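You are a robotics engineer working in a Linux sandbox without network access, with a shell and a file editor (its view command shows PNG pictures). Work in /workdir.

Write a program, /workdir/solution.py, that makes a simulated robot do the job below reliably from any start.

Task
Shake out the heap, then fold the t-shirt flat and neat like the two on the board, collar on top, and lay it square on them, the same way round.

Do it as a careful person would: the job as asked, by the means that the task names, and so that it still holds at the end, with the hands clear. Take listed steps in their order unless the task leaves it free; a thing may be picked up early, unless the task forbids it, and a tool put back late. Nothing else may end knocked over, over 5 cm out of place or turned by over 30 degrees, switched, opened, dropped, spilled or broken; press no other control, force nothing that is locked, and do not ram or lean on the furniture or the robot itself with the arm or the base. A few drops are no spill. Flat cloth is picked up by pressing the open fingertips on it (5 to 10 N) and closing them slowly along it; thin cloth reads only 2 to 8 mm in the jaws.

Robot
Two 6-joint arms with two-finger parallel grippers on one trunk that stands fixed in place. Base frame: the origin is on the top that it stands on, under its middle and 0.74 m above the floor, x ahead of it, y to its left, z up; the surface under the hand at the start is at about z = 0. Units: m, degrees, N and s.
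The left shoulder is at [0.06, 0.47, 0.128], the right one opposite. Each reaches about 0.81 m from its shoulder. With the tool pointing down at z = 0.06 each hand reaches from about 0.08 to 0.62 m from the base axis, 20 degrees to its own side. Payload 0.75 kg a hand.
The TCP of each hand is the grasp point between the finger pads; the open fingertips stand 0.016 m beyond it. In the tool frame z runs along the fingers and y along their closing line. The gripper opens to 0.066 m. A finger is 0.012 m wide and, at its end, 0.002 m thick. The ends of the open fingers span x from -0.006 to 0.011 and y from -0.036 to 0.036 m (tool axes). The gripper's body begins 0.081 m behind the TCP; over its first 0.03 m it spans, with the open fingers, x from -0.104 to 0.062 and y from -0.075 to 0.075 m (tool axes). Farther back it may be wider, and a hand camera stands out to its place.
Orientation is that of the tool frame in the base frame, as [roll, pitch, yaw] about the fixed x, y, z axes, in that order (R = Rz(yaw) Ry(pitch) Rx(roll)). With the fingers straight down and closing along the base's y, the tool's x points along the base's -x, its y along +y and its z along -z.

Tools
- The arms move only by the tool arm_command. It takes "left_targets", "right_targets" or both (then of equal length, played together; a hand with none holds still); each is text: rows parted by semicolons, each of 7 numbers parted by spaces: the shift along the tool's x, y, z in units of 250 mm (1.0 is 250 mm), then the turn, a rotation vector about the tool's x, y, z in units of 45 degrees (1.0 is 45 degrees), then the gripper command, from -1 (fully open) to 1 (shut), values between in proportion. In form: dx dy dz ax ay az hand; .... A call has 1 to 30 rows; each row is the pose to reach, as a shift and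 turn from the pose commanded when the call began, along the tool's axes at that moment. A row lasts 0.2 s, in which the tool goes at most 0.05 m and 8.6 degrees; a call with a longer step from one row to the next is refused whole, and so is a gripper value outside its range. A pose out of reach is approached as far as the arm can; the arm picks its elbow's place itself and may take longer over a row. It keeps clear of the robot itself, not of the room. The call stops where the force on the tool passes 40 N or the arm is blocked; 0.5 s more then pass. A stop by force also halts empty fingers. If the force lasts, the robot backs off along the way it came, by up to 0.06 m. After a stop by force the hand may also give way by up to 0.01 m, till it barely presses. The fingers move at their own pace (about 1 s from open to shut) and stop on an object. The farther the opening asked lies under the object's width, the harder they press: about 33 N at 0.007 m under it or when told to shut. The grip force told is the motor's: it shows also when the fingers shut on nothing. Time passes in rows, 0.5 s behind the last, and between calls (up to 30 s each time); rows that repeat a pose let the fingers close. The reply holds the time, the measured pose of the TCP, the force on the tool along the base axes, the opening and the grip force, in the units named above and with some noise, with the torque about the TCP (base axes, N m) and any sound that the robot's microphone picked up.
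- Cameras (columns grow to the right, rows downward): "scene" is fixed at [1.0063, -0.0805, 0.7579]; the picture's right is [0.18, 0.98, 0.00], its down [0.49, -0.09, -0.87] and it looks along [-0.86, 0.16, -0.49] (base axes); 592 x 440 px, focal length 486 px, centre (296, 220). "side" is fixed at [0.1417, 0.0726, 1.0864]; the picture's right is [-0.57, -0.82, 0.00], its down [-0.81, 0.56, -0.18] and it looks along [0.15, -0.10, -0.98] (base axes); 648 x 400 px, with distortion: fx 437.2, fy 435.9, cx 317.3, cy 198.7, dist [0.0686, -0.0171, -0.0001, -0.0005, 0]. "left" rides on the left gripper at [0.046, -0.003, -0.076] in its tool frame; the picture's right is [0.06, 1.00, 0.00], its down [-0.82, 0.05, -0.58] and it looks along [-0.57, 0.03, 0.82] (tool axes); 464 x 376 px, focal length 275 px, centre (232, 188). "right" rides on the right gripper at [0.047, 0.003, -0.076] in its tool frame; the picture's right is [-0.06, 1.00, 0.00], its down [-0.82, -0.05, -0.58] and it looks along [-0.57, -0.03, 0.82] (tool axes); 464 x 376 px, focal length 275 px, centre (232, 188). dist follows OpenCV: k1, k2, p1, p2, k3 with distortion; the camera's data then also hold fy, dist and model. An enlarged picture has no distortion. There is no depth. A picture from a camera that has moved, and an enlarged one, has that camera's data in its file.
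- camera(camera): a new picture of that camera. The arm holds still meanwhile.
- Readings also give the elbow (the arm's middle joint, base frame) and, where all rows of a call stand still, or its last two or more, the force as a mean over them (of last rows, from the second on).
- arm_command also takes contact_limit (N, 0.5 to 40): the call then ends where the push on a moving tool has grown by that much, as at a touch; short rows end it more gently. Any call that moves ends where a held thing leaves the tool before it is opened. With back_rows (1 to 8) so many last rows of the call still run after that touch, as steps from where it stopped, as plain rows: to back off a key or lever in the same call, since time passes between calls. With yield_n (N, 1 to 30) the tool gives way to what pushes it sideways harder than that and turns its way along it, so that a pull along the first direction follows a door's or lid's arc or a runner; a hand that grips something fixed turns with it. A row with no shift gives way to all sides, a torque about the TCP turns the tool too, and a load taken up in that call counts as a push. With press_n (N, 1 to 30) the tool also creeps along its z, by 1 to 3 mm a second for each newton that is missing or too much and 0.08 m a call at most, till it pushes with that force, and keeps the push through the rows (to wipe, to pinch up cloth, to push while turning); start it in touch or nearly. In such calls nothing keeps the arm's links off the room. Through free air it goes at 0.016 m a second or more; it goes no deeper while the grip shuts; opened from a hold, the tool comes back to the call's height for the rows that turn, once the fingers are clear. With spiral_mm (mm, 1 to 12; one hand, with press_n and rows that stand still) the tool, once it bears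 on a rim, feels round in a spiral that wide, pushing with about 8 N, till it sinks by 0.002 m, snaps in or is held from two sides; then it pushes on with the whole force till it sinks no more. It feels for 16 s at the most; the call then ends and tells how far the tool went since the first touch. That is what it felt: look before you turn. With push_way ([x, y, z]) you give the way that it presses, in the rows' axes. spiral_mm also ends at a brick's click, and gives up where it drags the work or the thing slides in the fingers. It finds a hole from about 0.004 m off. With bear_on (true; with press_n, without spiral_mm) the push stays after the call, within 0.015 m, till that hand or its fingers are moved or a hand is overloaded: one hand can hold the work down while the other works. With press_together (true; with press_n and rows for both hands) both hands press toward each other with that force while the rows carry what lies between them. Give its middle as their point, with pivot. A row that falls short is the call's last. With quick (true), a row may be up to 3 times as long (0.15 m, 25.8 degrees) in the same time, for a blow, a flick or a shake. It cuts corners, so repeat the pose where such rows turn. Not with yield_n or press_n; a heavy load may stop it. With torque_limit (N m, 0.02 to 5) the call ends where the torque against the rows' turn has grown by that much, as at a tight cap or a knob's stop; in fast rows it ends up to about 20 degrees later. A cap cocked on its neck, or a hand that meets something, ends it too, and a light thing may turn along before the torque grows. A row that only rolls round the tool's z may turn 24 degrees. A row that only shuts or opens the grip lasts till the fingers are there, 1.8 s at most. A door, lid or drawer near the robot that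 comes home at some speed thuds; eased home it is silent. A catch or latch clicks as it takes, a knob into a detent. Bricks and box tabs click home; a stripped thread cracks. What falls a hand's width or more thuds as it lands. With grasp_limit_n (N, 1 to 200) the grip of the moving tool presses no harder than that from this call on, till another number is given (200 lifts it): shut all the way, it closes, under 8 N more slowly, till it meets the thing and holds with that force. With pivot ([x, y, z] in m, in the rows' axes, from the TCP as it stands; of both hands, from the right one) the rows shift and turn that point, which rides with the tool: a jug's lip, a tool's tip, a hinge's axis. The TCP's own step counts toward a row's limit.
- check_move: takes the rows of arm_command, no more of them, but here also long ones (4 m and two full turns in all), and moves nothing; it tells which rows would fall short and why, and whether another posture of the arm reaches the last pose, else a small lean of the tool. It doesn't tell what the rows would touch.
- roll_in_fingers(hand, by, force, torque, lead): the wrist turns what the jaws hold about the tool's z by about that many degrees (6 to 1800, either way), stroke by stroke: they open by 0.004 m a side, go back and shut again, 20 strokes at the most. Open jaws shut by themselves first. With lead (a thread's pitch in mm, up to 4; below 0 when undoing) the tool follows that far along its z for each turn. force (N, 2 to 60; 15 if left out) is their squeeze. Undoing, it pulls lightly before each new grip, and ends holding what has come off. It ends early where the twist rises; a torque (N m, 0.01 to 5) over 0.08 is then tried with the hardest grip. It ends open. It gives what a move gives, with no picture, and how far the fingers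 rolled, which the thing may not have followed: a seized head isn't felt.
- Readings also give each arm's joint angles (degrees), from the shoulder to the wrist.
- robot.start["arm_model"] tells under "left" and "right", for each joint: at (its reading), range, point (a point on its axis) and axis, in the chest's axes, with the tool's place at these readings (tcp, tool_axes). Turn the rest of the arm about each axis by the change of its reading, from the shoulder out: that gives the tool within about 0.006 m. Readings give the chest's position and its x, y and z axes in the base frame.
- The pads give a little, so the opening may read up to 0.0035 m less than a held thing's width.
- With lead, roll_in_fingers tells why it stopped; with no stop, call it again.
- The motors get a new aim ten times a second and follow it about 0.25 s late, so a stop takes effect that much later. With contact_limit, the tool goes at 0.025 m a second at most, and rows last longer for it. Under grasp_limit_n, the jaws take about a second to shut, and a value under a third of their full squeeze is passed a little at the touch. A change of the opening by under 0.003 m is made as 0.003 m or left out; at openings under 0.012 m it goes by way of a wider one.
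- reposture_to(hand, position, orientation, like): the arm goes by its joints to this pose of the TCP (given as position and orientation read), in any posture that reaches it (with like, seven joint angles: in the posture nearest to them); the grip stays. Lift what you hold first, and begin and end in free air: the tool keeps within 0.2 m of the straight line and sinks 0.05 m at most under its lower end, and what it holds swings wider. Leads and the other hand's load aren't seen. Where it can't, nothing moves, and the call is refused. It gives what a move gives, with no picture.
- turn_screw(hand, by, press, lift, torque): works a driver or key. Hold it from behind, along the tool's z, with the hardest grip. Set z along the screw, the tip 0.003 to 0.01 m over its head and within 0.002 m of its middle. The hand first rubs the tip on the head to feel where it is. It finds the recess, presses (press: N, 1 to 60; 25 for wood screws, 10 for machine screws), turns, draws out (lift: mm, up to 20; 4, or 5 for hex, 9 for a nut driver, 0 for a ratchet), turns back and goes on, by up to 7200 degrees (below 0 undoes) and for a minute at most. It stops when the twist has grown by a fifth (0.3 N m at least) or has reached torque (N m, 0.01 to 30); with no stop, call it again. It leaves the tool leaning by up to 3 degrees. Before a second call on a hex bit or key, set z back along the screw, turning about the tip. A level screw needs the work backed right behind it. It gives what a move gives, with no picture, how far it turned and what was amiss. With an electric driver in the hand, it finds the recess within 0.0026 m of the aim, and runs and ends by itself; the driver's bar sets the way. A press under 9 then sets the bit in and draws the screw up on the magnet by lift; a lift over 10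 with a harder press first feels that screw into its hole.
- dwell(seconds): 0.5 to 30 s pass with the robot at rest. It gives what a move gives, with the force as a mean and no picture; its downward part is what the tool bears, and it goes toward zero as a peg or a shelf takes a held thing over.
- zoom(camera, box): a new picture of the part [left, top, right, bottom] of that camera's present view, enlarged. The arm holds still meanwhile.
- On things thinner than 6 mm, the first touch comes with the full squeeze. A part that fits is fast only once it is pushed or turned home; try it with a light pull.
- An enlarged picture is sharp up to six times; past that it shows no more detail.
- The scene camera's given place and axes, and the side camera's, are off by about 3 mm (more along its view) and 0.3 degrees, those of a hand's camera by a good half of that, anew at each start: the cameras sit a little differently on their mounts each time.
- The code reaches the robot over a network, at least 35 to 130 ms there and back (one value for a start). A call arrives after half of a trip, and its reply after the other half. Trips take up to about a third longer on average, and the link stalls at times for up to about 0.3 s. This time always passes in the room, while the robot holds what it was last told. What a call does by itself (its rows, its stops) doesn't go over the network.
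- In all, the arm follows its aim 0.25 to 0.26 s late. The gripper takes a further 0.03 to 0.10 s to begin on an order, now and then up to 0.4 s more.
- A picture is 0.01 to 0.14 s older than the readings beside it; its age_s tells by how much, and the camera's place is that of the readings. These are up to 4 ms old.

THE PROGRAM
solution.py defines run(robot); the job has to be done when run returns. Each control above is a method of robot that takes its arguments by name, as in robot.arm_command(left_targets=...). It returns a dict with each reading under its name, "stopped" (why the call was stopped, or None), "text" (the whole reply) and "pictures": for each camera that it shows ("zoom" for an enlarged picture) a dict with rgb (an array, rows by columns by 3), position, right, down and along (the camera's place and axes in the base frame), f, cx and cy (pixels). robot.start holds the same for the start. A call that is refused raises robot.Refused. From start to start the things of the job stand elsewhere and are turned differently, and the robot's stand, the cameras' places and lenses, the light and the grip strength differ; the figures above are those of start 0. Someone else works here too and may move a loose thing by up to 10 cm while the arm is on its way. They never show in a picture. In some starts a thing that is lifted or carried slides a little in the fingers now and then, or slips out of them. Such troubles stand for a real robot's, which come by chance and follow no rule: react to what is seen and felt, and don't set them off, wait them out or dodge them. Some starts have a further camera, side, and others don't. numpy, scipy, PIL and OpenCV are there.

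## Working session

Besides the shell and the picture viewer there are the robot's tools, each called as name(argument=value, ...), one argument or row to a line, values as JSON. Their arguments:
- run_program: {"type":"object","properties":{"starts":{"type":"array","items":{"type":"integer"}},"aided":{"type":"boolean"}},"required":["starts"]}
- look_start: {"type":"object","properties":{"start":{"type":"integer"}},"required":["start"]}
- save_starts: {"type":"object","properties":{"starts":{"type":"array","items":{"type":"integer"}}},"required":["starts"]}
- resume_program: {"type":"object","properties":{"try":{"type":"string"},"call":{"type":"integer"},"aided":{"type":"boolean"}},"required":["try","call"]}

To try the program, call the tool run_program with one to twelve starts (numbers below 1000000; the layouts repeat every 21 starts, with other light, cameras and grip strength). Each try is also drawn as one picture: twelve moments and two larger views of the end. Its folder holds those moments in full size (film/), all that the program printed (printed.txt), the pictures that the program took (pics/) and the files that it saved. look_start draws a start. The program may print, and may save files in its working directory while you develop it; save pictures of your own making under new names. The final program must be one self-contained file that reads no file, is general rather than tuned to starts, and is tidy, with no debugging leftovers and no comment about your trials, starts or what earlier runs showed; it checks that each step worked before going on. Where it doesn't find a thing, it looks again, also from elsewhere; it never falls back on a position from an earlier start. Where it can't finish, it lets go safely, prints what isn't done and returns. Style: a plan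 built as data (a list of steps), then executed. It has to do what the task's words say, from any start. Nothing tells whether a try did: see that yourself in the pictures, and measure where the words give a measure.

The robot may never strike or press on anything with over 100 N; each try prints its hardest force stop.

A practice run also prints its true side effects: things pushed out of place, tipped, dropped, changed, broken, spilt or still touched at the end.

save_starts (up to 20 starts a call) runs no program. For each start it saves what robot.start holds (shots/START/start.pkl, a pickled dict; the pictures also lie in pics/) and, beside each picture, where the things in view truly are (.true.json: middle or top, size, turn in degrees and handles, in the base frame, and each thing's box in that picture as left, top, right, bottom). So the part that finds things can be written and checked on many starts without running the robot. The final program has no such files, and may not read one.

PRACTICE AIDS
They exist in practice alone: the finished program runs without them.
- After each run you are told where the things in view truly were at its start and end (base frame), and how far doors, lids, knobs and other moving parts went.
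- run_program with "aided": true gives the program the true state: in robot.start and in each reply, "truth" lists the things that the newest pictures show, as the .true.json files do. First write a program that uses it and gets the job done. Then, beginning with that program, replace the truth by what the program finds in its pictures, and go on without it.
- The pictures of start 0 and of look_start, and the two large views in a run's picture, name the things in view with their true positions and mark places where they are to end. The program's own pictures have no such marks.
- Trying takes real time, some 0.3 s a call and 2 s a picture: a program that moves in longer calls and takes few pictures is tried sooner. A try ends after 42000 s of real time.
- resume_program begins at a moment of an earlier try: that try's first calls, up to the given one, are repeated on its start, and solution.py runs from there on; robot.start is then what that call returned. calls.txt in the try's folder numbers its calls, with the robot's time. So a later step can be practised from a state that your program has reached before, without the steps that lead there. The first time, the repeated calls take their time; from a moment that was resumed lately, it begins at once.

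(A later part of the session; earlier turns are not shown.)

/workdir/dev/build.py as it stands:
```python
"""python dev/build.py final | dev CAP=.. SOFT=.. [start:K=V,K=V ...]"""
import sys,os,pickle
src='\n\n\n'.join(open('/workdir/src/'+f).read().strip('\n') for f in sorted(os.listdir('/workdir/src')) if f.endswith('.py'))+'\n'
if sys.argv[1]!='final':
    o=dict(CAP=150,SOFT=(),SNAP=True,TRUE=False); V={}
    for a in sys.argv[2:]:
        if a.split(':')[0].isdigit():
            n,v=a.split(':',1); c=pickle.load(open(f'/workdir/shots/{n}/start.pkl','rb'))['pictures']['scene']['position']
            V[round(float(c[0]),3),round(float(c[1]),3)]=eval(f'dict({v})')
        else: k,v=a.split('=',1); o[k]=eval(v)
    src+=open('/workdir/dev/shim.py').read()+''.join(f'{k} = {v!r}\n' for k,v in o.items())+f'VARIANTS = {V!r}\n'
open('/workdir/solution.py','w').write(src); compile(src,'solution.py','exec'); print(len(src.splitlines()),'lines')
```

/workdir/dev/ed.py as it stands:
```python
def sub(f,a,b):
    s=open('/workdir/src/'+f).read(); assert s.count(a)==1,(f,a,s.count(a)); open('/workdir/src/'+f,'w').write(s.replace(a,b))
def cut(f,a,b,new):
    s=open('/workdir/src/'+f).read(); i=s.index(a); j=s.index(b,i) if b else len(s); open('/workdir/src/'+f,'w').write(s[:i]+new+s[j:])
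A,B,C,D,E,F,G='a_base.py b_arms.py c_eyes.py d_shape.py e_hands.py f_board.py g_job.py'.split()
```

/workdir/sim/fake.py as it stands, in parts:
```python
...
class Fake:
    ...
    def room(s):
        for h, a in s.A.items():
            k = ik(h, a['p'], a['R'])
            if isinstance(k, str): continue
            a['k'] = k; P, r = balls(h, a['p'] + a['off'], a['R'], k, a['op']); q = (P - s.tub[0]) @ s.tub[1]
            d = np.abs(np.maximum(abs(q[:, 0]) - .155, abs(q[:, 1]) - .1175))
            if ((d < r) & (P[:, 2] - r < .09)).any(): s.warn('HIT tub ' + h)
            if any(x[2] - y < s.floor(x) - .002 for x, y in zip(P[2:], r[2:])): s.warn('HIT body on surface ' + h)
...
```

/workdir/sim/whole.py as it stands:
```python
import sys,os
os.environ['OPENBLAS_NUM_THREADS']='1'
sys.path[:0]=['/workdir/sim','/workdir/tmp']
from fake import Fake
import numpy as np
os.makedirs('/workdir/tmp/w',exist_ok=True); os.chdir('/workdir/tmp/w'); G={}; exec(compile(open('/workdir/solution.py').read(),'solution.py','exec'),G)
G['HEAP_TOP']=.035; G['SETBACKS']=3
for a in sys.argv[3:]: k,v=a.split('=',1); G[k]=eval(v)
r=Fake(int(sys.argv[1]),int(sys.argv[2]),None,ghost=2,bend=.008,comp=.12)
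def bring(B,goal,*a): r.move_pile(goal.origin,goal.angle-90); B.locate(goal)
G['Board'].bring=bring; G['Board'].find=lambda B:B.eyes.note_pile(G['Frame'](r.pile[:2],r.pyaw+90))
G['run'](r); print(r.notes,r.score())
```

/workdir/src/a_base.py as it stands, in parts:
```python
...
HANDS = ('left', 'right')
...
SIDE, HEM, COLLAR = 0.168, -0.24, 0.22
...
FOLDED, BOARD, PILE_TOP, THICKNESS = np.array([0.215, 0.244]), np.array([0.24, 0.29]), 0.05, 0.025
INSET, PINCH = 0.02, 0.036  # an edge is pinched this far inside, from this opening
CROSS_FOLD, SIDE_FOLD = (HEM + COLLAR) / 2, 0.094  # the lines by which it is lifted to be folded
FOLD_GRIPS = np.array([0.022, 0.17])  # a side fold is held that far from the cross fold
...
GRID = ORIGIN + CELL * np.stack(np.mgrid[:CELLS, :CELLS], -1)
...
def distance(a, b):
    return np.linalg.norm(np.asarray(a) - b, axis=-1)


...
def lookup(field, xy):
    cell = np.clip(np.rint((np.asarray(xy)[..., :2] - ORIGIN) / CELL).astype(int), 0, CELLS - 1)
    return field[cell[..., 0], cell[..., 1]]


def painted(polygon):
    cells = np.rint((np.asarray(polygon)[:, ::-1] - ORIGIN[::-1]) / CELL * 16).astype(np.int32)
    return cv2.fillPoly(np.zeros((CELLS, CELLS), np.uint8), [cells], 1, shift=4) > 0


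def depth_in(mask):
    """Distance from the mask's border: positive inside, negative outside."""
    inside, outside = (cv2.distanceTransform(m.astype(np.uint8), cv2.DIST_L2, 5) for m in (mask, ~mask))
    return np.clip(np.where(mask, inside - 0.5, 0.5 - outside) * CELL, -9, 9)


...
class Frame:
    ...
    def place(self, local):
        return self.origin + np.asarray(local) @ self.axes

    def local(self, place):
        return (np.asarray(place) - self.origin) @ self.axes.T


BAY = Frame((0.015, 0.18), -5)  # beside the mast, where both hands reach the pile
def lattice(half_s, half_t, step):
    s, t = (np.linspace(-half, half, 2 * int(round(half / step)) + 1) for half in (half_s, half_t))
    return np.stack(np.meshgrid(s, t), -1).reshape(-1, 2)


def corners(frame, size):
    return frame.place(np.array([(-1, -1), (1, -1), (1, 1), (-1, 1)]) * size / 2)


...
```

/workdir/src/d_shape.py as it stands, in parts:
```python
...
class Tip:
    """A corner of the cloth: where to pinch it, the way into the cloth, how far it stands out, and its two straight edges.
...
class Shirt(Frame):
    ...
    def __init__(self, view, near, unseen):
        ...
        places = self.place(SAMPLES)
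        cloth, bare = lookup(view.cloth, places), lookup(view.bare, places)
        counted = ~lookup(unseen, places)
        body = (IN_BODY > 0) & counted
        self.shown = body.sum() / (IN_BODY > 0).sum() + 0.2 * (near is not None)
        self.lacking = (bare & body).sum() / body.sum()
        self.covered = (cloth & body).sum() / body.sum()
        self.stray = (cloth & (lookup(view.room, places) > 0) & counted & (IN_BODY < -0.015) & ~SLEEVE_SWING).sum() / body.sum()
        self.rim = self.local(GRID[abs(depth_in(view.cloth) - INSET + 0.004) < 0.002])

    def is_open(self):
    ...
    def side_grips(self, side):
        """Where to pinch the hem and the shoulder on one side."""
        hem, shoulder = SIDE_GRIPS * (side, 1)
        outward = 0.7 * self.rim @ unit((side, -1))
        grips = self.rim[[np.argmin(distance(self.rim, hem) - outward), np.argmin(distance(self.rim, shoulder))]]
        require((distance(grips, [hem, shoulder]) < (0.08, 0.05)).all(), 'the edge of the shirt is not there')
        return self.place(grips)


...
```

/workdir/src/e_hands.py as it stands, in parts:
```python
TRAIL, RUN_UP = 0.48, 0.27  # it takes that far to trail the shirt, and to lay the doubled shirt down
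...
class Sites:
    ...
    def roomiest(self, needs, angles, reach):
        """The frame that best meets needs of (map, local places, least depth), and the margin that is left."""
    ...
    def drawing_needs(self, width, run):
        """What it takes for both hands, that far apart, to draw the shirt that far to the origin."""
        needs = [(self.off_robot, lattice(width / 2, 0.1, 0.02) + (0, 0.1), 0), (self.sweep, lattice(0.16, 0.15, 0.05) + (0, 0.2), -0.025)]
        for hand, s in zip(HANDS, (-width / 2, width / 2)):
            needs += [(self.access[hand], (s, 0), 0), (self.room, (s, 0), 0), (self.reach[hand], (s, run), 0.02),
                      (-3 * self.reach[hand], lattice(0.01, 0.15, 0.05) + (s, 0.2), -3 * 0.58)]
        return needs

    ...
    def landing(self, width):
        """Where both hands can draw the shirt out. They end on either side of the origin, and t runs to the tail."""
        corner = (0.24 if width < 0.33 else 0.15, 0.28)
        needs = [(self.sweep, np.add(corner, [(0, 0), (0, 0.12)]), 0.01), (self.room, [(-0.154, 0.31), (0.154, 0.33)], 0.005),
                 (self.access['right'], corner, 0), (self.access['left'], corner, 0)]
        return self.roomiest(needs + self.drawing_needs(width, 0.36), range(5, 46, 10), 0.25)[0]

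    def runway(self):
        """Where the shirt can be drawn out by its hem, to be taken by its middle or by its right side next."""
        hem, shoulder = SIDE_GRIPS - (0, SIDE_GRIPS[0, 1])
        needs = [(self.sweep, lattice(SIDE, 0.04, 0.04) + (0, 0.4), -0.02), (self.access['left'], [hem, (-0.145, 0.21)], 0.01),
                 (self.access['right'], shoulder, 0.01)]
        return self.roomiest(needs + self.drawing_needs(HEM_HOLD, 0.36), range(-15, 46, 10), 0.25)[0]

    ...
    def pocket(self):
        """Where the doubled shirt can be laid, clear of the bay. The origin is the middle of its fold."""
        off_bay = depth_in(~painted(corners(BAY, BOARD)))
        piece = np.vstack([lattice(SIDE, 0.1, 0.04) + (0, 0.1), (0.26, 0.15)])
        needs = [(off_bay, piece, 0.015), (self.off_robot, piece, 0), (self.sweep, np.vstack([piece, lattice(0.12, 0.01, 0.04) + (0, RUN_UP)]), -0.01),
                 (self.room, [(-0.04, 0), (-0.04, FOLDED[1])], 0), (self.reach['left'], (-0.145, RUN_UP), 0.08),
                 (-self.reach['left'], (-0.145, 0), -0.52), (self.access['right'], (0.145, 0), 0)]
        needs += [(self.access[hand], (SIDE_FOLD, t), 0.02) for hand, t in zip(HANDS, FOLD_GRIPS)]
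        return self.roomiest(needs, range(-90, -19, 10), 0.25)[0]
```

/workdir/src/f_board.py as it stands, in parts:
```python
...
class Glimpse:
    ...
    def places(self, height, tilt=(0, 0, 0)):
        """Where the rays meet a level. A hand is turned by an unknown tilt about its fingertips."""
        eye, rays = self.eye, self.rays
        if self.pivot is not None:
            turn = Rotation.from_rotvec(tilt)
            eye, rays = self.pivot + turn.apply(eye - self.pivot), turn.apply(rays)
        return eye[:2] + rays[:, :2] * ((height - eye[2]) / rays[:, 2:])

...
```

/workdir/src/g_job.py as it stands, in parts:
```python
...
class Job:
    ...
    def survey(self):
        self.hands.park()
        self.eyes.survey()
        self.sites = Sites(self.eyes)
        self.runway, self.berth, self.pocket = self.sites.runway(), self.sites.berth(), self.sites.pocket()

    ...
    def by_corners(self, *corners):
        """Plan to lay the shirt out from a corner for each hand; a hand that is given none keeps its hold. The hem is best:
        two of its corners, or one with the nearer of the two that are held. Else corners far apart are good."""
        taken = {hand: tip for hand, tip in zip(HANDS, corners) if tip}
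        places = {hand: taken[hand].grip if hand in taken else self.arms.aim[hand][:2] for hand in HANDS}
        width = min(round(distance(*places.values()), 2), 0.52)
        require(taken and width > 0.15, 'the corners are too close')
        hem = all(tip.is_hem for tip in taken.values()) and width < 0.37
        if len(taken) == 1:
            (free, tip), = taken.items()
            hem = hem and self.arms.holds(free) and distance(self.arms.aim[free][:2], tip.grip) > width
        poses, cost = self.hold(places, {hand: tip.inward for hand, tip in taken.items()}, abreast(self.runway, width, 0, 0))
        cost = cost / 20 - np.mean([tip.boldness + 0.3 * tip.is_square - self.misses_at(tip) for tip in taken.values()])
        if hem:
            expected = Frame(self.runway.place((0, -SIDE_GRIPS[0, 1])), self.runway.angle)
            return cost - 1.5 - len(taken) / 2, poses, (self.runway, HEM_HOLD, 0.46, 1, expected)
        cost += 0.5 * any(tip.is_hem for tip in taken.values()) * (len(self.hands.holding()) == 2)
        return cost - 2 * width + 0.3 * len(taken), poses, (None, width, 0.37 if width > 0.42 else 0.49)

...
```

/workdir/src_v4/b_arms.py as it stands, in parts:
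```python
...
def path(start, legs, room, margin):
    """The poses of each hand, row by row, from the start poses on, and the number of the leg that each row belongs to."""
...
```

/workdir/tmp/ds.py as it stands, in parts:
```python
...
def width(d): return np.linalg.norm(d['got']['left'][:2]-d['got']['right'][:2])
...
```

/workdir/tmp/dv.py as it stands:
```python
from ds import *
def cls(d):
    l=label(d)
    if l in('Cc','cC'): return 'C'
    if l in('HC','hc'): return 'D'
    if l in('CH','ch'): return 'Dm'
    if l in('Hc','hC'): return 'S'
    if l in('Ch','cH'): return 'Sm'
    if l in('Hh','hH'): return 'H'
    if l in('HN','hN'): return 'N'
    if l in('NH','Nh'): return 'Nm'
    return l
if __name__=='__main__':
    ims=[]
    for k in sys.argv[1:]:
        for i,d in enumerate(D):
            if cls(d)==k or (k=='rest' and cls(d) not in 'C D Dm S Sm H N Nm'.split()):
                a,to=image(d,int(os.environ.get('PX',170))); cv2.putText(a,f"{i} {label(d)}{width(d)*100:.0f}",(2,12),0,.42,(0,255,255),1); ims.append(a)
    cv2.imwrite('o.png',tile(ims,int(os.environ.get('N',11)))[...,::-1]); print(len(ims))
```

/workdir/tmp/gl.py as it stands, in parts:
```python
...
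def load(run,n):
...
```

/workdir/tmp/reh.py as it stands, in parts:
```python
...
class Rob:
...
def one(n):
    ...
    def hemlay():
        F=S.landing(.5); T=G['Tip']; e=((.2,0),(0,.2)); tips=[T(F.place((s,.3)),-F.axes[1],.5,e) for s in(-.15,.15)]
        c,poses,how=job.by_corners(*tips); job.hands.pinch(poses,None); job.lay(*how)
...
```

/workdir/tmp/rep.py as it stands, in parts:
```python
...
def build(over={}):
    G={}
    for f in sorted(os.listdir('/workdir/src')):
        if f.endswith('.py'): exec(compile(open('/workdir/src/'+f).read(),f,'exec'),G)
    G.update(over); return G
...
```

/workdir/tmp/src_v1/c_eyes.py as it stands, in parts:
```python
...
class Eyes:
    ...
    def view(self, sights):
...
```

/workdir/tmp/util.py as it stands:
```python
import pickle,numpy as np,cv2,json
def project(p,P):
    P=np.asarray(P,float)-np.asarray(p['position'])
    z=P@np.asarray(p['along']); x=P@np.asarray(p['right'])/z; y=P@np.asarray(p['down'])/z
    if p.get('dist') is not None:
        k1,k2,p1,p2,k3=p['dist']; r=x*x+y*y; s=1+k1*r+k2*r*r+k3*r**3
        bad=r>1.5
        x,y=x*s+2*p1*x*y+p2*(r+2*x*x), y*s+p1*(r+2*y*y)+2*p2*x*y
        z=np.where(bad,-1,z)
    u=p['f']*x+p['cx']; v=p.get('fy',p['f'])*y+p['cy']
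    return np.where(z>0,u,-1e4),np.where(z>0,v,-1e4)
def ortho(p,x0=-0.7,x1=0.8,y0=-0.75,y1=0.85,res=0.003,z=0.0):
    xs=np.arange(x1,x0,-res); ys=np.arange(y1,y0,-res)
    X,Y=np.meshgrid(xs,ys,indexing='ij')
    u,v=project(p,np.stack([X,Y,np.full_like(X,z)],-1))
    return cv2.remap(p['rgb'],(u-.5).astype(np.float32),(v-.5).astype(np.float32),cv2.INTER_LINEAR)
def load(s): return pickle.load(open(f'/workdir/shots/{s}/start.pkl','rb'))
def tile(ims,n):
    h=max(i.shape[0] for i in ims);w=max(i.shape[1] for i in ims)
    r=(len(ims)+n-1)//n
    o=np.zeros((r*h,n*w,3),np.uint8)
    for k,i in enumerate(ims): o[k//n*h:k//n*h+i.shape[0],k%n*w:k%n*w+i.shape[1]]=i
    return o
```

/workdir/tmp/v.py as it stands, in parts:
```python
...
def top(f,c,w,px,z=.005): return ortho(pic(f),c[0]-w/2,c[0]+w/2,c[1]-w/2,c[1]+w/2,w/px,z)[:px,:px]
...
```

View /workdir/tmp/o.png

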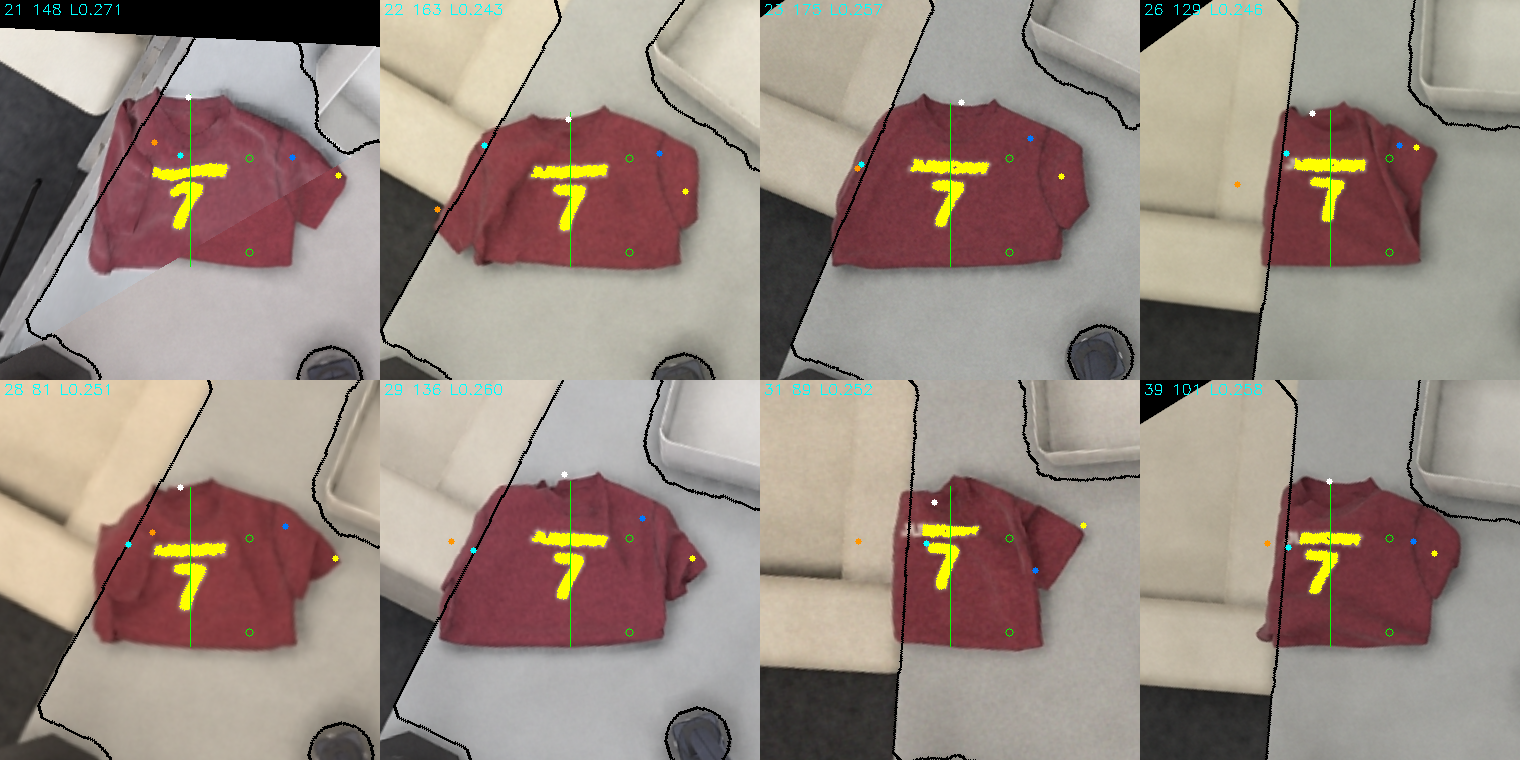

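```bash
cd /workdir/tmp; cat > pk.py <<'EOF'
import sys; sys.path[:0]=['/workdir/sim']
from reh import *
def f(n):
    G=build(); job=G['Job'](Rob(n)); job.hands.park=lambda *a:0; job.survey(); self=job.sites; globals().update(G)
    off_bay = depth_in(~painted(corners(BAY, BOARD)))
    piece = np.vstack([lattice(SIDE, 0.1, 0.04) + (0, 0.1), (0.26, 0.15)])
    needs = [(off_bay, piece, 0.015), (self.off_robot, piece, 0), (self.sweep, np.vstack([piece, lattice(0.12, 0.01, 0.04) + (0, RUN_UP)]), -0.01),
             (self.room, [(-0.085, 0), (-0.085, 0.16), (-0.04, FOLDED[1])], 0), (self.reach['left'], (-0.145, RUN_UP), 0.08),
             (-self.reach['left'], (-0.145, 0), -0.52), (self.access['right'], (0.145, 0), 0)]
    needs += [(self.access[hand], (SIDE_FOLD, t), 0.02) for hand, t in zip(HANDS, FOLD_GRIPS)]
    o=f'{n} old {job.pocket.angle}\n'
    for a in range(-100,41,20):
        F,m=self.roomiest(needs,[a],.25); o+=f'   {F.angle} {F.origin.round(2)} {m*1000:.0f} '+' '.join(f'{(lookup(fl,F.place(np.reshape(p,(-1,2)))).min()-l)*1000:.0f}' for fl,p,l in needs)+'\n'
    return o
from multiprocessing import Pool
with Pool(2) as p: print(''.join(p.map(f,[10,12,18,19,0])))
EOF
python pk.py
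```

```text
10 old -43
   -94 [0.33 0.2 ] -34 -29 161 -24 1 -7 271 67 125 110
   -80 [0.34 0.23] -17 -9 240 11 -6 -2 242 88 116 80
   -54 [0.31 0.23] -13 -4 557 -1 1 27 166 168 144 39
   -34 [0.27 0.21] -4 6 554 9 6 79 92 143 164 36
   -17 [0.22 0.19] 2 14 487 11 22 158 21 120 143 44
   -6 [0.21 0.17] -12 30 534 -3 4 200 -4 133 136 54
   23 [0.25 0.08] -18 -1 753 -9 -9 262 62 19 26 54
   34 [0.26 0.07] -28 -19 788 -6 -15 307 77 -13 16 48
12 old -43
   -94 [0.4  0.22] -49 -39 421 -15 -37 -37 321 2 60 59
   -83 [0.34 0.22] -20 -11 216 1 -6 -3 249 78 111 65
   -63 [0.32 0.23] -18 -9 418 -3 -6 13 194 159 132 34
   -34 [0.27 0.21] -8 6 558 3 1 80 91 143 146 25
   -23 [0.24 0.2 ] -5 4 506 9 8 133 39 125 144 35
   -6 [0.17 0.14] -23 -11 398 -14 51 228 -12 86 100 27
   23 [0.24 0.08] -24 -11 709 -13 -11 274 51 3 17 47
   34 [0.25 0.08] -37 -26 718 -16 -27 317 59 -17 16 36
18 old -43
   -94 [0.4  0.22] -49 -41 419 0 -37 -33 318 -2 62 70
   -80 [0.34 0.23] -18 -6 249 9 -9 -4 244 88 113 64
   -63 [0.32 0.23] -17 -6 430 -3 -6 9 197 160 134 38
   -34 [0.27 0.21] -6 9 563 6 1 77 94 145 148 34
   -23 [0.22 0.19] -5 3 441 3 29 136 38 109 136 31
   -6 [0.17 0.16] -30 -6 421 -22 34 229 -21 94 111 48
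   20 [0.24 0.09] -20 -3 709 -8 -9 256 48 3 24 51
   34 [0.25 0.08] -34 -22 749 -16 -22 312 67 -17 15 41
19 old -43
   -94 [0.33 0.19] -30 -19 125 -21 1 -14 274 88 127 96
   -77 [0.33 0.22] -18 -11 232 16 -2 -5 236 122 123 69
   -54 [0.3  0.22] -12 -4 559 1 1 23 168 160 144 44
   -34 [0.28 0.19] -3 21 576 6 6 58 112 150 146 27
   -23 [0.23 0.18] 1 8 481 11 20 127 46 119 146 45
   -6 [0.18 0.16] -23 4 461 -16 25 221 -15 104 121 62
   20 [0.24 0.08] -15 -1 744 -1 -4 252 57 7 34 60
   34 [0.25 0.06] -30 -21 782 -8 -18 309 76 -9 25 44
0 old -20
   -94 [0.33 0.19] -25 -19 118 17 30 -16 276 92 128 141
   -86 [0.34 0.21] -18 -9 194 53 -1 -9 260 82 111 165
   -54 [0.31 0.2 ] -5 1 598 50 9 9 180 154 153 93
   -34 [0.26 0.16] 11 18 474 19 41 58 112 123 154 68
   -17 [0.23 0.13] 26 36 518 33 46 126 60 121 140 66
   -6 [0.2  0.12] 13 29 561 19 39 183 31 126 133 76
   14 [0.22 0.1 ] -17 -6 625 -8 -4 252 28 127 144 92
   34 [0.27 0.01] -8 3 723 9 6 266 137 9 36 68
```

```bash
cd /workdir; cat > tmp/edit3.py <<'EOF'
from ed import *
sub(E,"(self.room, [(-0.04, 0), (-0.04, FOLDED[1])], 0), (self.reach['left'], (-0.145, RUN_UP), 0.08),","(self.room, [(-0.09, 0), (-0.09, 0.16), (-0.04, FOLDED[1])], 0), (self.reach['left'], (-0.145, RUN_UP), 0.08),")
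sub(E,"range(-90, -19, 10), 0.25)[0]","range(-50, -9, 10), 0.25)[0]")
EOF
PYTHONPATH=dev python tmp/edit3.py; cd tmp; python - <<'EOF'
from dv import *
O={o[0]:o for o in pickle.load(open('pol.pkl','rb'))}
for i,d in enumerate(D):
    if cls(d)=='C':
        l,r=(d['got'][h][:2] for h in G['HANDS']); F=G['Frame']((l+r)/2,G['bearing'](r-l)+90); T=F.local(np.array(d['truth']['own_corners'])[:2,:2]); T=T[T[:,0].argsort()]
        print(i,d['run'],int(d['run'].split('start')[1])%21,f'w{width(d):.2f}',T.round(2).tolist(),O[i][3],O[i][4])
EOF
MODE="cloth" python reh.py | cut -c1-300
```

```text
11 008_start1 1 w0.40 [[-0.14, 0.28], [0.18, 0.25]] HEM Hh
14 008_start2 2 w0.41 [[-0.19, 0.28], [0.15, 0.28]] HEM Hh
17 008_start21 0 w0.40 [[-0.14, 0.26], [0.21, 0.24]] HEM hH
24 008_start22 1 w0.42 [[-0.15, 0.28], [0.19, 0.27]] HEM hH
25 008_start22 1 w0.39 [[-0.24, 0.21], [0.08, 0.31]] HEM hH
35 008_start23 2 w0.43 [[-0.19, 0.32], [0.16, 0.3]] HEM hH
38 008_start28 7 w0.41 [[-0.06, 0.26], [0.25, 0.18]] HEM Hh
56 008_start4 4 w0.43 [[-0.06, 0.27], [0.19, 0.17]] HEM Ch
65 008_start6 6 w0.43 [[-0.19, 0.31], [0.15, 0.33]] HEM hH
76 008_start8 8 w0.41 [[-0.18, 0.26], [0.15, 0.27]] HEM Hh
79 016_start21 0 w0.31 [[-0.12, 0.25], [0.14, 0.23]] far CH
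86 016_start22 1 w0.42 [[-0.18, 0.33], [0.14, 0.34]] HEM Hc
98 016_start25 4 w0.46 [[-0.14, 0.3], [0.2, 0.29]] HEM hH
101 016_start25 4 w0.48 [[-0.17, 0.35], [0.17, 0.3]] HEM Hh
102 016_start25 4 w0.46 [[-0.16, 0.3], [0.18, 0.3]] HEM hH
106 016_start26 5 w0.39 [[0.08, 0.13], [0.23, 0.16]] far CH
108 016_start26 5 w0.29 [[-0.14, 0.29], [0.19, 0.2]] far CH
110 016_start27 6 w0.41 [[-0.16, 0.3], [0.16, 0.27]] HEM hH
113 016_start27 6 w0.42 [[-0.2, 0.27], [0.12, 0.33]] HEM Hh
122 016_start31 10 w0.38 [[-0.17, 0.34], [0.17, 0.29]] far CH
130 016_start33 12 w0.36 [[-0.15, 0.36], [0.16, 0.25]] far HC
143 016_start39 18 w0.37 [[-0.17, 0.31], [0.18, 0.29]] HEM hH
0 X 25 | Z 1 | re 1
1 X 26 | Z -0l:[pat, move][-0.08  0.11  0.12][  9  -2 -15] | re -0l:[pat, move][-0.08  0.11  0.12][  9  -2 -15]
2 X 27 | Z 11 | re 4
3 X 25 | Z 1 | re 1
4 X 13 | Z 3 | re 3
5 X 7 | Z -2r:[park, move][0.06 0.09 0.17][ 6  0 83] | re -0l:[pat, move][-0.07  0.11  0.12][  9  -2 -12]
6 X 24 | Z -1l:[pat, move][-0.08  0.11  0.12][  9  -2 -13] | re -1l:[pat, move][-0.08  0.11  0.12][  9  -2 -13]
7 X 20 | Z 4 | re 3
8 X 14 | Z 9 | re 9
9 X 16 | Z 2 | re 6
10 X 16 | Z 1 | re 6
11 X 3 | Z 1 | re 1
12 X 16 | Z -1r:[pinch, move][0.35 0.05 0.04][ 4  8 65] | re 3
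13 X 14 | Z 0 | re 1
14 X 24 | Z 5 | re 5
15 X 30 | Z 7 | re 7
16 X 2 | Z -1l:[pat, move][-0.08  0.1   0.12][ 17  -5 -17] | re -1l:[pat, move][-0.08  0.1   0.12][ 17  -5 -17]
17 X -1r:[park, move][0.16 0.04 0.17][-3 18  6] | Z -1r:[park, move][0.05 0.09 0.17][ 6  0 83] | re 3
18 X 5 | Z 1 | re 2
19 X 12 | Z 5 | re 7
20 X 4 | Z 2 | re -1l:[pinch, move][-0.09  0.09  0.21][-2 -9 77]
```

```bash
cd /workdir/tmp; cat > lk.py <<'EOF'
import sys; sys.path[:0]=['/workdir/sim']
from reh import *
def f(n):
    G=build(); job=G['Job'](Rob(n)); job.hands.park=lambda *a:0; job.survey(); self=job.sites; globals().update(G); o=f'{n} '
    def ok(F):
        k=0;h=0
        for ds in(-.02,0,.02):
            for t in(.25,.28,.31):
                tips=[Tip(F.place((s+ds,t)),-F.axes[1],.5,((.2,0),(0,.2))) for s in(-.15,.15)]
                try: job.by_corners(*tips); k+=1
                except Trouble: pass
        return k
    for width in(.38,.46):
        L=self.landing(width); o+=f'| old {L.angle} {L.origin.round(2)} {ok(L)} '
        corner = (0.24 if width < 0.33 else 0.15, 0.28)
        needs = [(self.sweep, np.add(corner, [(0, 0), (0, 0.12)]), 0.01), (self.room, (-0.154, 0.31), 0.005),(self.sweep,(.15,.3),.05),
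                 (self.access['right'], corner, 0), (self.access['left'], [corner,(-.15,.28)], 0)]+self.drawing_needs(width, 0.36)
        F,m=self.roomiest(needs,range(5,46,10),.25); o+=f' new {F.angle} {F.origin.round(2)} {ok(F)} {m*1000:.0f} '+' '.join(f'{i}:{v:.0f}' for i,v in enumerate((lookup(fl,F.place(np.reshape(p,(-1,2)))).min()-l)*1000 for fl,p,l in needs) if v<m*1000+15)
    return o
from multiprocessing import Pool
with Pool(2) as p: print('\n'.join(p.map(f,[10,12,18,19,5,0,1,6])))
EOF
python lk.py
```

```text
10 | old 32 [0.07 0.02] 9  new 35 [0.09 0.02] 9 29 13:44| old 25 [0.09 0.03] 6  new 28 [0.1  0.02] 5 -1 2:10 11:12
12 | old 32 [0.08 0.03] 8  new 32 [0.08 0.03] 8 19 2:32| old 25 [0.09 0.03] 2  new 25 [0.1  0.03] 2 -11 2:-0 11:2
18 | old 28 [0.06 0.04] 9  new 28 [0.07 0.04] 9 13 2:24| old 22 [0.06 0.03] 5  new 22 [0.09 0.05] 5 -19 10:-4 11:-9
19 | old 25 [0.05 0.04] 9  new 28 [0.06 0.04] 9 22 2:36 11:35| old 18 [0.07 0.04] 6  new 22 [0.06 0.03] 9 -13 2:-4 10:2 11:2
5 | old 31 [0.07 0.03] 9  new 32 [0.07 0.02] 9 32 2:41| old 25 [0.08 0.02] 7  new 25 [0.1  0.03] 8 -1 2:13 10:14 11:14
0 | old 25 [0.07 0.01] 9  new 31 [0.07 0.01] 9 43 1:52| old 21 [0.06 0.01] 9  new 22 [0.06 0.02] 9 25 2:33 10:38
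1 | old 32 [ 0.11 -0.03] 9  new 32 [ 0.12 -0.02] 9 28 2:43 7:42| old 15 [0.06 0.03] 9  new 18 [0.07 0.03] 9 20 2:27
6 | old 25 [ 0.12 -0.04] 9  new 28 [ 0.12 -0.04] 9 32 1:43 7:43| old 12 [0.06 0.02] 9  new 18 [0.07 0.01] 9 31 1:43 2:44 7:44
```

```bash
cd /workdir; cat > tmp/edit4.py <<'EOF'
from ed import *
sub(E,'''        needs = [(self.sweep, np.add(corner, [(0, 0), (0, 0.12)]), 0.01), (self.room, [(-0.154, 0.31), (0.154, 0.33)], 0.005),
                 (self.access['right'], corner, 0), (self.access['left'], corner, 0)]''','''        needs = [(self.sweep, np.add(corner, [(0, 0), (0, 0.12)]), 0.01), (self.room, (-0.154, 0.31), 0.005), (self.sweep, (0.15, 0.3), 0.05),
                 (self.access['right'], corner, 0), (self.access['left'], [corner, (-0.15, 0.28)], 0)]''')
sub(G,"2), 0.52)","2), 0.43)")
sub(G,"return cost - 2 * width + 0.3 * len(taken), poses, (None, width, 0.37 if width > 0.42 else 0.49)","return cost - 2 * apart + 0.3 * len(taken), poses, (None, width, 0.39 if apart > 0.42 else 0.49)")
sub(G,"        width = min(round(distance(*places.values()), 2), 0.43)\n","        apart = min(distance(*places.values()), 0.52)\n        width = min(round(apart, 2), 0.43)\n")
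EOF
PYTHONPATH=dev python tmp/edit4.py; sed -i "s/F=S.landing(.5); T=G/F=S.landing(.42); T=G/; s/F.place((s,.3))/F.place((s,.28))/" tmp/reh.py;  MODE="lays" python tmp/reh.py 10 12 18 19 | cut -c1-420; grep -n "def by_corners" -A18 src/g_job.py | tail -16
```

```text
10 H 13 | 1+1 | Hup 3 | 1-1 | Hdn 4 | 2-1 | Bup -2r:[pinch, move][0.44 0.1  0.15][40 23 25] | 2-1 | Bdn 15 | HX -1r:[park, move][0.16 0.04 0.17][-3 18  8]
12 H -1r:[hoist, move][0.41 0.04 0.06][17 23 69] | FAIL Hup no side side l[ 0.12 -0.1   0.  ] 37/39 r1 r[0.48 0.06 0.  ] -1/29 r1 | FAIL Hdn no side side l[ 0.08 -0.07  0.  ] 34/34 r0 r[0.46 0.05 0.  ] -5/31 r4 | 1+1 | Bup 21 | 1-1 | Bdn -1r:[park, move][0.4  0.06 0.17][ 24   0 -63] | HX 6
18 H 2 | 1+1 | Hup -2r:[pinch, move][0.48 0.07 0.04][27  2  4] | 1-1 | Hdn 0 | 1+1 | Bup 8 | 1-1 | Bdn 0 | HX 8
19 H 0 | 1+1 | Hup 1 | 1-1 | Hdn 1 | 2-1 | Bup 1 | 2-1 | Bdn 14 | HX 15
120-        taken = {hand: tip for hand, tip in zip(HANDS, corners) if tip}
121-        places = {hand: taken[hand].grip if hand in taken else self.arms.aim[hand][:2] for hand in HANDS}
122-        apart = min(distance(*places.values()), 0.52)
123-        width = min(round(apart, 2), 0.43)
124-        require(taken and width > 0.15, 'the corners are too close')
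125-        hem = all(tip.is_hem for tip in taken.values()) and width < 0.37
126-        if len(taken) == 1:
127-            (free, tip), = taken.items()
128-            hem = hem and self.arms.holds(free) and distance(self.arms.aim[free][:2], tip.grip) > width
129-        poses, cost = self.hold(places, {hand: tip.inward for hand, tip in taken.items()}, abreast(self.runway, width, 0, 0))
130-        cost = cost / 20 - np.mean([tip.boldness + 0.3 * tip.is_square - self.misses_at(tip) for tip in taken.values()])
131-        if hem:
132-            expected = Frame(self.runway.place((0, -SIDE_GRIPS[0, 1])), self.runway.angle)
133-            return cost - 1.5 - len(taken) / 2, poses, (self.runway, HEM_HOLD, 0.46, 1, expected)
134-        cost += 0.5 * any(tip.is_hem for tip in taken.values()) * (len(self.hands.holding()) == 2)
135-        return cost - 2 * apart + 0.3 * len(taken), poses, (None, width, 0.39 if apart > 0.42 else 0.49)
```

```bash
cd /workdir; cat > tmp/edit5.py <<'EOF'
from ed import *
sub(E,"                 (self.access['right'], shoulder, 0.01)]","                 (self.access['right'], shoulder, 0.01), (self.sweep, shoulder, 0.055)]")
EOF
PYTHONPATH=dev python tmp/edit5.py; MODE="lays" python tmp/reh.py 10 12 18 19 5 0 1 6| cut -c1-420; cd tmp; python sites3.py 10 12 18 19 5 6 1 0
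```

```text
10 H 13 | 1+1 | Hup 1 | 1-1 | Hdn -0r:[pinch, move][0.47 0.07 0.04][26  7 13] | 2-1 | Bup -2r:[pinch, move][0.44 0.1  0.15][40 23 25] | 2-1 | Bdn 15 | HX -1r:[park, move][0.16 0.04 0.17][-3 18  8]
12 H -1r:[hoist, move][0.41 0.04 0.06][17 23 69] | 1+1 | Hup -2r:[pinch, move][0.48 0.06 0.04][26  6 12] | FAIL Hdn no side side l[ 0.08 -0.07  0.  ] 34/34 r0 r[0.46 0.06 0.  ] -5/29 r4 | 1+1 | Bup 21 | 1-1 | Bdn -1r:[park, move][0.4  0.06 0.17][ 24   0 -63] | HX 2
18 H 2 | 1+1 | Hup -1l:[pinch, move][ 0.11 -0.07  0.15][  0   0 -91] | 1-1 | Hdn 5 | 1+1 | Bup 8 | 1-1 | Bdn 0 | HX 9
19 H 0 | 1+1 | Hup 14 | 1-1 | Hdn 1 | 2-1 | Bup 1 | 2-1 | Bdn 14 | HX 17
5 H 6 | 1+1 | Hup 4 | 1-1 | Hdn 6 | 2-1 | Bup 6 | 2-1 | Bdn 17 | HX 16
0 H 10 | 1+1 | Hup 11 | 1-1 | Hdn 7 | 2-1 | Bup 7 | 2-1 | Bdn 7 | HX 16
1 H 2 | 1+1 | Hup 13 | 1-1 | Hdn 1 | 2-1 | Bup 1 | 1-1 | Bdn 1 | HX 3
6 H 15 | 1+1 | Hup 18 | 1-1 | Hdn 0 | 2-1 | Bup 0 | 1-1 | Bdn 0 | HX 21
```

View /workdir/tmp/o.png

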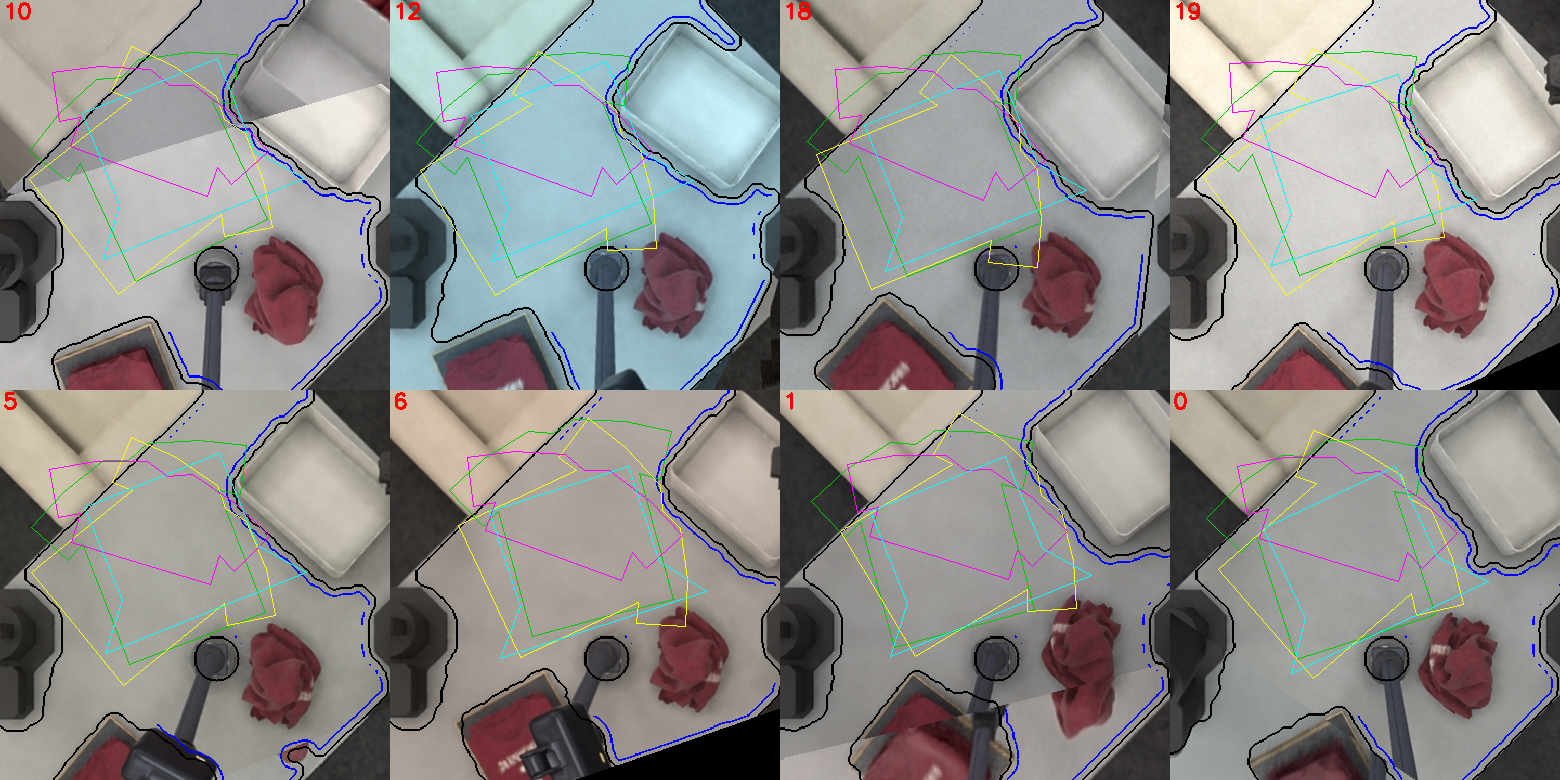

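```bash
cd /workdir; cat > tmp/edit6.py <<'EOF'
from ed import *
sub(D,"""        self.rim = self.local(GRID[abs(depth_in(view.cloth) - INSET + 0.004) < 0.002])
""","""        rim = abs(depth_in(view.cloth) - INSET + 0.004) < 0.002
        self.rim, self.cramped = self.local(GRID[rim]), np.maximum(0.05 - view.room[rim], 0)
""")
sub(D,"np.argmin(distance(self.rim, shoulder))]]","np.argmin(distance(self.rim, shoulder) + 1.5 * self.cramped)]]")
sub(D,"< (0.08, 0.05)).all()","< (0.08, 0.06)).all()")
EOF
PYTHONPATH=dev python tmp/edit6.py; python dev/build.py dev CAP=205; (timeout 550 python sim/whole.py 2 1 "SOFT=('measure_piece',)" > tmp/w1.txt 2>&1); tail -30 tmp/w1.txt | cut -c1-200; grep -E "^==|LAY|CHOICE|MIDDLE|TROUBLE|JUDGE|PIECE|SHIRT" tmp/w/log.txt | cut -c1-220 | head -70
```

```text
1568 lines
variant {}
soft: the front of the shirt does not show
soft: the front of the shirt does not show
t=177 n=142 Could not check the shirt on the pile: the shirt does not lie neatly.
t=361 n=262 Could not spread the shirt: the shirt does not come to lie flat.
t=539 n=389 Could not spread the shirt: the shirt does not come to lie flat.
t=707 n=503 Could not spread the shirt: the shirt does not come to lie flat.
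Not done: spread the shirt, fold the shirt across, check the cross fold, fetch the board, fold the sides under on the pile, check the shirt on the pile, put the board back.
t=720 calls=517 wall=2 min
[(34.2, 'JOINT JUMP right [45. 25. 48.  1. 14.  1.] [ 40.  26.  50.  49.  19. -46.]'), (34.4, 'JOINT JUMP right [ 40.  26.  50.  49.  19. -46.] [45. 24. 56.  0. 15.  1.]'), (35.0, 'JOINT JUMP right [4
== look the table over t=0 n=0
== make room t=1 n=3
== shake out the heap t=1 n=3
  CHOICE pick_up [(-0.2, 'plan:right,q'), (-0.0, 'plan:right,o'), (0.1, 'plan:right,o'), (0.1, 'plan:right,o')] []
  CHOICE shake_out [(-1.0, 'by_corners:o,-'), (-0.8, 'by_corners:o,-'), (-0.3, 'by_corners:o,-')] []
== spread the shirt t=27 n=23
  MIDDLE the shirt does not lie open and face up
  CHOICE spread [(-1.1, 'by_corners:-,q'), (-1.0, 'by_corners:-,o'), (-0.5, 'by_corners:-,o'), (-0.3, 'by_corners:-,o')] []
  LAY n=27 t=32 far (0.43, 0.39)
  SHIRT n=32 o=[0.122, -0.088] a=270.0 up=False shown=0.41 lack=0.03 cov=0.95 stray=0.00 open=False
  MIDDLE the shirt does not lie open and face up
  CHOICE spread [(-2.6, 'by_corners:-,H'), (-1.3, 'by_corners:-,q'), (-0.8, 'by_corners:-,o'), (-0.6, 'by_corners:H,-')] []
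  LAY n=34 t=45 hem (0.297, 0.46, 1)
  SHIRT n=39 o=[0.215, 0.092] a=20.0 up=False shown=0.98 lack=0.03 cov=0.92 stray=0.00 open=True
  SHIRT n=43 o=[0.215, 0.089] a=23.0 up=False shown=0.98 lack=0.03 cov=0.95 stray=0.00 open=True
  MIDDLE the shirt does not lie open and face up
  CHOICE spread [(-4.5, 'by_side:1'), (-0.7, 'by_corners:o,H'), (-0.7, 'by_corners:o,H'), (-0.6, 'by_corners:o,o')] ['by_side:-1 or the hands']
  LAY n=47 t=62 side (0.378, 0.33, -1)
  SHIRT n=52 o=[0.27, 0.094] a=-53.0 up=True shown=0.95 lack=0.08 cov=0.92 stray=0.00 open=True
  SHIRT n=55 o=[0.27, 0.094] a=-53.0 up=True shown=0.95 lack=0.07 cov=0.93 stray=0.00 open=True
  MIDDLE the shirt does not lie flat
  CHOICE spread [(-3.3, 'by_side:1'), (-0.9, 'by_corners:H,q'), (-0.7, 'by_corners:H,q'), (-0.6, 'by_corners:H,o')] ['by_side:-1 is not there']
  LAY n=59 t=76 side (0.378, 0.38, 1)
  SHIRT n=64 o=[0.255, 0.055] a=-50.0 up=True shown=1.06 lack=0.04 cov=0.91 stray=0.00 open=True
  SHIRT n=67 o=[0.255, 0.055] a=-50.0 up=True shown=1.06 lack=0.07 cov=0.93 stray=0.00 open=True
  MIDDLE the shirt does not lie flat
  CHOICE spread [(-3.0, 'by_corners:H,H'), (-2.5, 'by_side:-1'), (-2.2, 'by_side:1'), (-0.8, 'by_corners:H,o')] ['by_corners:H,H or the hands']
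  LAY n=72 t=92 hem (0.297, 0.46, 1)
  SHIRT n=77 o=[0.224, 0.092] a=11.0 up=True shown=1.01 lack=0.02 cov=0.92 stray=0.00 open=True
  SHIRT n=81 o=[0.224, 0.086] a=16.0 up=True shown=1.00 lack=0.01 cov=0.97 stray=0.00 open=True
  MIDDLE the shirt does not lie flat
  CHOICE spread [(-2.2, 'by_side:1'), (-1.0, 'by_corners:q,q'), (-0.8, 'by_corners:o,q'), (-0.8, 'by_corners:q,o')] ['by_side:-1 or the hands']
  LAY n=85 t=109 side (0.378, 0.38, 1)
  SHIRT n=90 o=[0.255, 0.055] a=-51.0 up=True shown=1.06 lack=0.04 cov=0.91 stray=0.00 open=True
  SHIRT n=93 o=[0.255, 0.055] a=-50.0 up=True shown=1.06 lack=0.07 cov=0.93 stray=0.00 open=True
  CHOICE by_middle [(2.6, 'plan:0.022,0.022'), (3.0, 'plan:0.022,0.036'), (3.2, 'plan:0.036,0.022'), (3.5, 'plan:0.022,0.05')] []
== fold the shirt across t=120 n=93
  SHIRT n=95 o=[0.255, 0.055] a=-50.0 up=True shown=1.06 lack=0.07 cov=0.93 stray=0.00 open=True
  CHOICE by_middle [(2.6, 'plan:0.022,0.022'), (3.0, 'plan:0.022,0.036'), (3.2, 'plan:0.036,0.022'), (3.5, 'plan:0.022,0.05')] []
== check the cross fold t=133 n=104
  PIECE [0.2, 0.099] -17.7 length=0.237
== fetch the board t=136 n=108
== fold the sides under on the pile t=137 n=110
  PIECE [0.201, 0.098] -17.4 length=0.236
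  CHOICE lay_on_pile [(13.0, 'plan:1,-1'), (16.3, 'plan:-1,-1'), (999, 'plan:-1,1 or the hands'), (999, 'plan:1,1 or the hands')] []
== check the shirt on the pile t=171 n=133
  JUDGE n=138 shown=0.14 off=[0.021, -0.045] jut=0.0000
  TROUBLE the shirt does not lie neatly inspect:1358/soft:1546/require:57
== make room t=177 n=143
== shake out the heap t=199 n=164
  CHOICE pick_up [(0.1, 'plan:left,o'), (0.1, 'plan:left,q'), (0.1, 'plan:right,o'), (0.3, 'plan:left,o')] []
  CHOICE shake_out [(-0.6, 'by_corners:-,q'), (-0.2, 'by_corners:-,o'), (999, 'by_corners:-,o re too close')] []
== spread the shirt t=227 n=184
  MIDDLE the shirt does not lie open and face up
  CHOICE spread [(-0.6, 'by_corners:o,-'), (-0.5, 'by_corners:o,-'), (-0.5, 'by_corners:o,-')] []
  LAY n=189 t=233 far (np.float64(0.28), 0.49)
  SHIRT n=194 o=[0.035, -0.064] a=169.0 up=False shown=0.26 lack=0.30 cov=0.47 stray=0.00 open=False
  MIDDLE the shirt does not lie open and face up
  CHOICE spread [(-0.8, 'by_corners:-,q'), (-0.7, 'by_corners:q,-'), (-0.2, 'by_corners:o,-'), (999, 'by_corners:-,o re too close')] []
  LAY n=196 t=246 far (np.float64(0.21), 0.49)
  SHIRT n=201 o=[0.057, 0.056] a=111.0 up=False shown=0.48 lack=0.09 cov=0.88 stray=0.00 open=False
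  MIDDLE the shirt does not lie open and face up
  CHOICE spread [(-1.1, 'by_corners:q,-'), (-0.7, 'by_corners:-,q'), (-0.6, 'by_corners:-,H'), (-0.6, 'by_corners:o,-')] []
  LAY n=203 t=259 far (np.float64(0.34), 0.49)
  SHIRT n=208 o=[0.136, 0.014] a=221.0 up=False shown=0.62 lack=0.18 cov=0.81 stray=0.00 open=False
  MIDDLE the shirt does not lie open and face up
  CHOICE spread [(-1.1, 'by_corners:-,q'), (-0.9, 'by_corners:q,-'), (-0.7, 'by_corners:-,o'), (-0.6, 'by_corners:o,-')] []
  LAY n=210 t=272 far (np.float64(0.4), 0.49)
  SHIRT n=215 o=[0.142, -0.011] a=209.0 up=False shown=0.59 lack=0.07 cov=0.92 stray=0.00 open=True
  MIDDLE the shirt does not lie open and face up
```

```bash
cd /workdir; grep -E "^==|LAY|TROUBLE" tmp/w/log.txt | cut -c1-70 | sed 's/np.float64//' | sed -n 18,70p | paste - - -; cd tmp; cat > wv.py <<'EOF'
from v import *
import glob,re
L=open('w/log.txt').read(); ns=[int(n) for n in re.findall(r'LAY n=(\d+)',L)]; fs=sorted(glob.glob('w/my*_side.png')); ims=[]
sp=[int(m) for m in re.findall(r'\[(\d+) t=.*?camera find_shirt/look/sight camera=side',L)]
for n in ns[int(sys.argv[1]):int(sys.argv[2])]:
    k=next((k for k in sp if k>n+3),None)
    if k: a=top(f'w/my{k:03d}_side.png',(.17,.08),.75,170).copy(); cv2.putText(a,str(k),(2,12),0,.45,(0,255,255),1); ims.append(a)
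cv2.imwrite('o.png',tile(ims,9)[...,::-1])
EOF
python wv.py 0 36
```

```text
== shake out the heap t=199 n=164	== spread the shirt t=227 n=184	  LAY n=189 t=233 far ((0.28), 0.49)
  LAY n=196 t=246 far ((0.21), 0.49)	  LAY n=203 t=259 far ((0.34), 0.49)	  LAY n=210 t=272 far ((0.4), 0.49)
  LAY n=217 t=286 hem (0.297, 0.46, 1)	  LAY n=224 t=299 far ((0.39), 0.49)	  LAY n=231 t=312 far ((0.38), 0.49)
  LAY n=240 t=326 hem (0.297, 0.46, 1)	  LAY n=252 t=342 side (0.378, 0.33, -1)	  LAY n=259 t=354 hem (0.297, 0.46, 1)
  TROUBLE the shirt does not come to lie flat spread:1290	== shake out the heap t=362 n=263	== spread the shirt t=389 n=283
  LAY n=288 t=395 far ((0.4), 0.49)	  LAY n=295 t=408 hem (0.297, 0.46, 1)	  LAY n=302 t=422 hem (0.297, 0.46, 1)
  LAY n=315 t=438 far ((0.35), 0.49)	  LAY n=324 t=451 hem (0.297, 0.46, 1)	  LAY n=336 t=467 side (0.378, 0.38, 1)
  LAY n=348 t=483 side (0.378, 0.33, -1)	  LAY n=361 t=498 hem (0.297, 0.46, 1)	  LAY n=374 t=515 hem (0.297, 0.46, 1)
  LAY n=386 t=532 side (0.378, 0.38, 1)	  TROUBLE the shirt does not come to lie flat spread:1290	== shake out the heap t=539 n=390
== spread the shirt t=567 n=410	  LAY n=414 t=572 far ((0.38), 0.49)	  LAY n=421 t=585 hem (0.297, 0.46, 1)
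  LAY n=428 t=598 far ((0.37), 0.49)	  LAY n=435 t=612 hem (0.297, 0.46, 1)	  LAY n=442 t=625 far (0.43, 0.39)
  LAY n=451 t=638 hem (0.297, 0.46, 1)	  LAY n=463 t=653 side (0.378, 0.33, -1)	  LAY n=475 t=667 side (0.378, 0.38, 1)
  LAY n=487 t=682 hem (0.297, 0.46, 1)	  LAY n=500 t=700 hem (0.297, 0.46, 1)	  TROUBLE the shirt does not come to lie flat spread:1290
```

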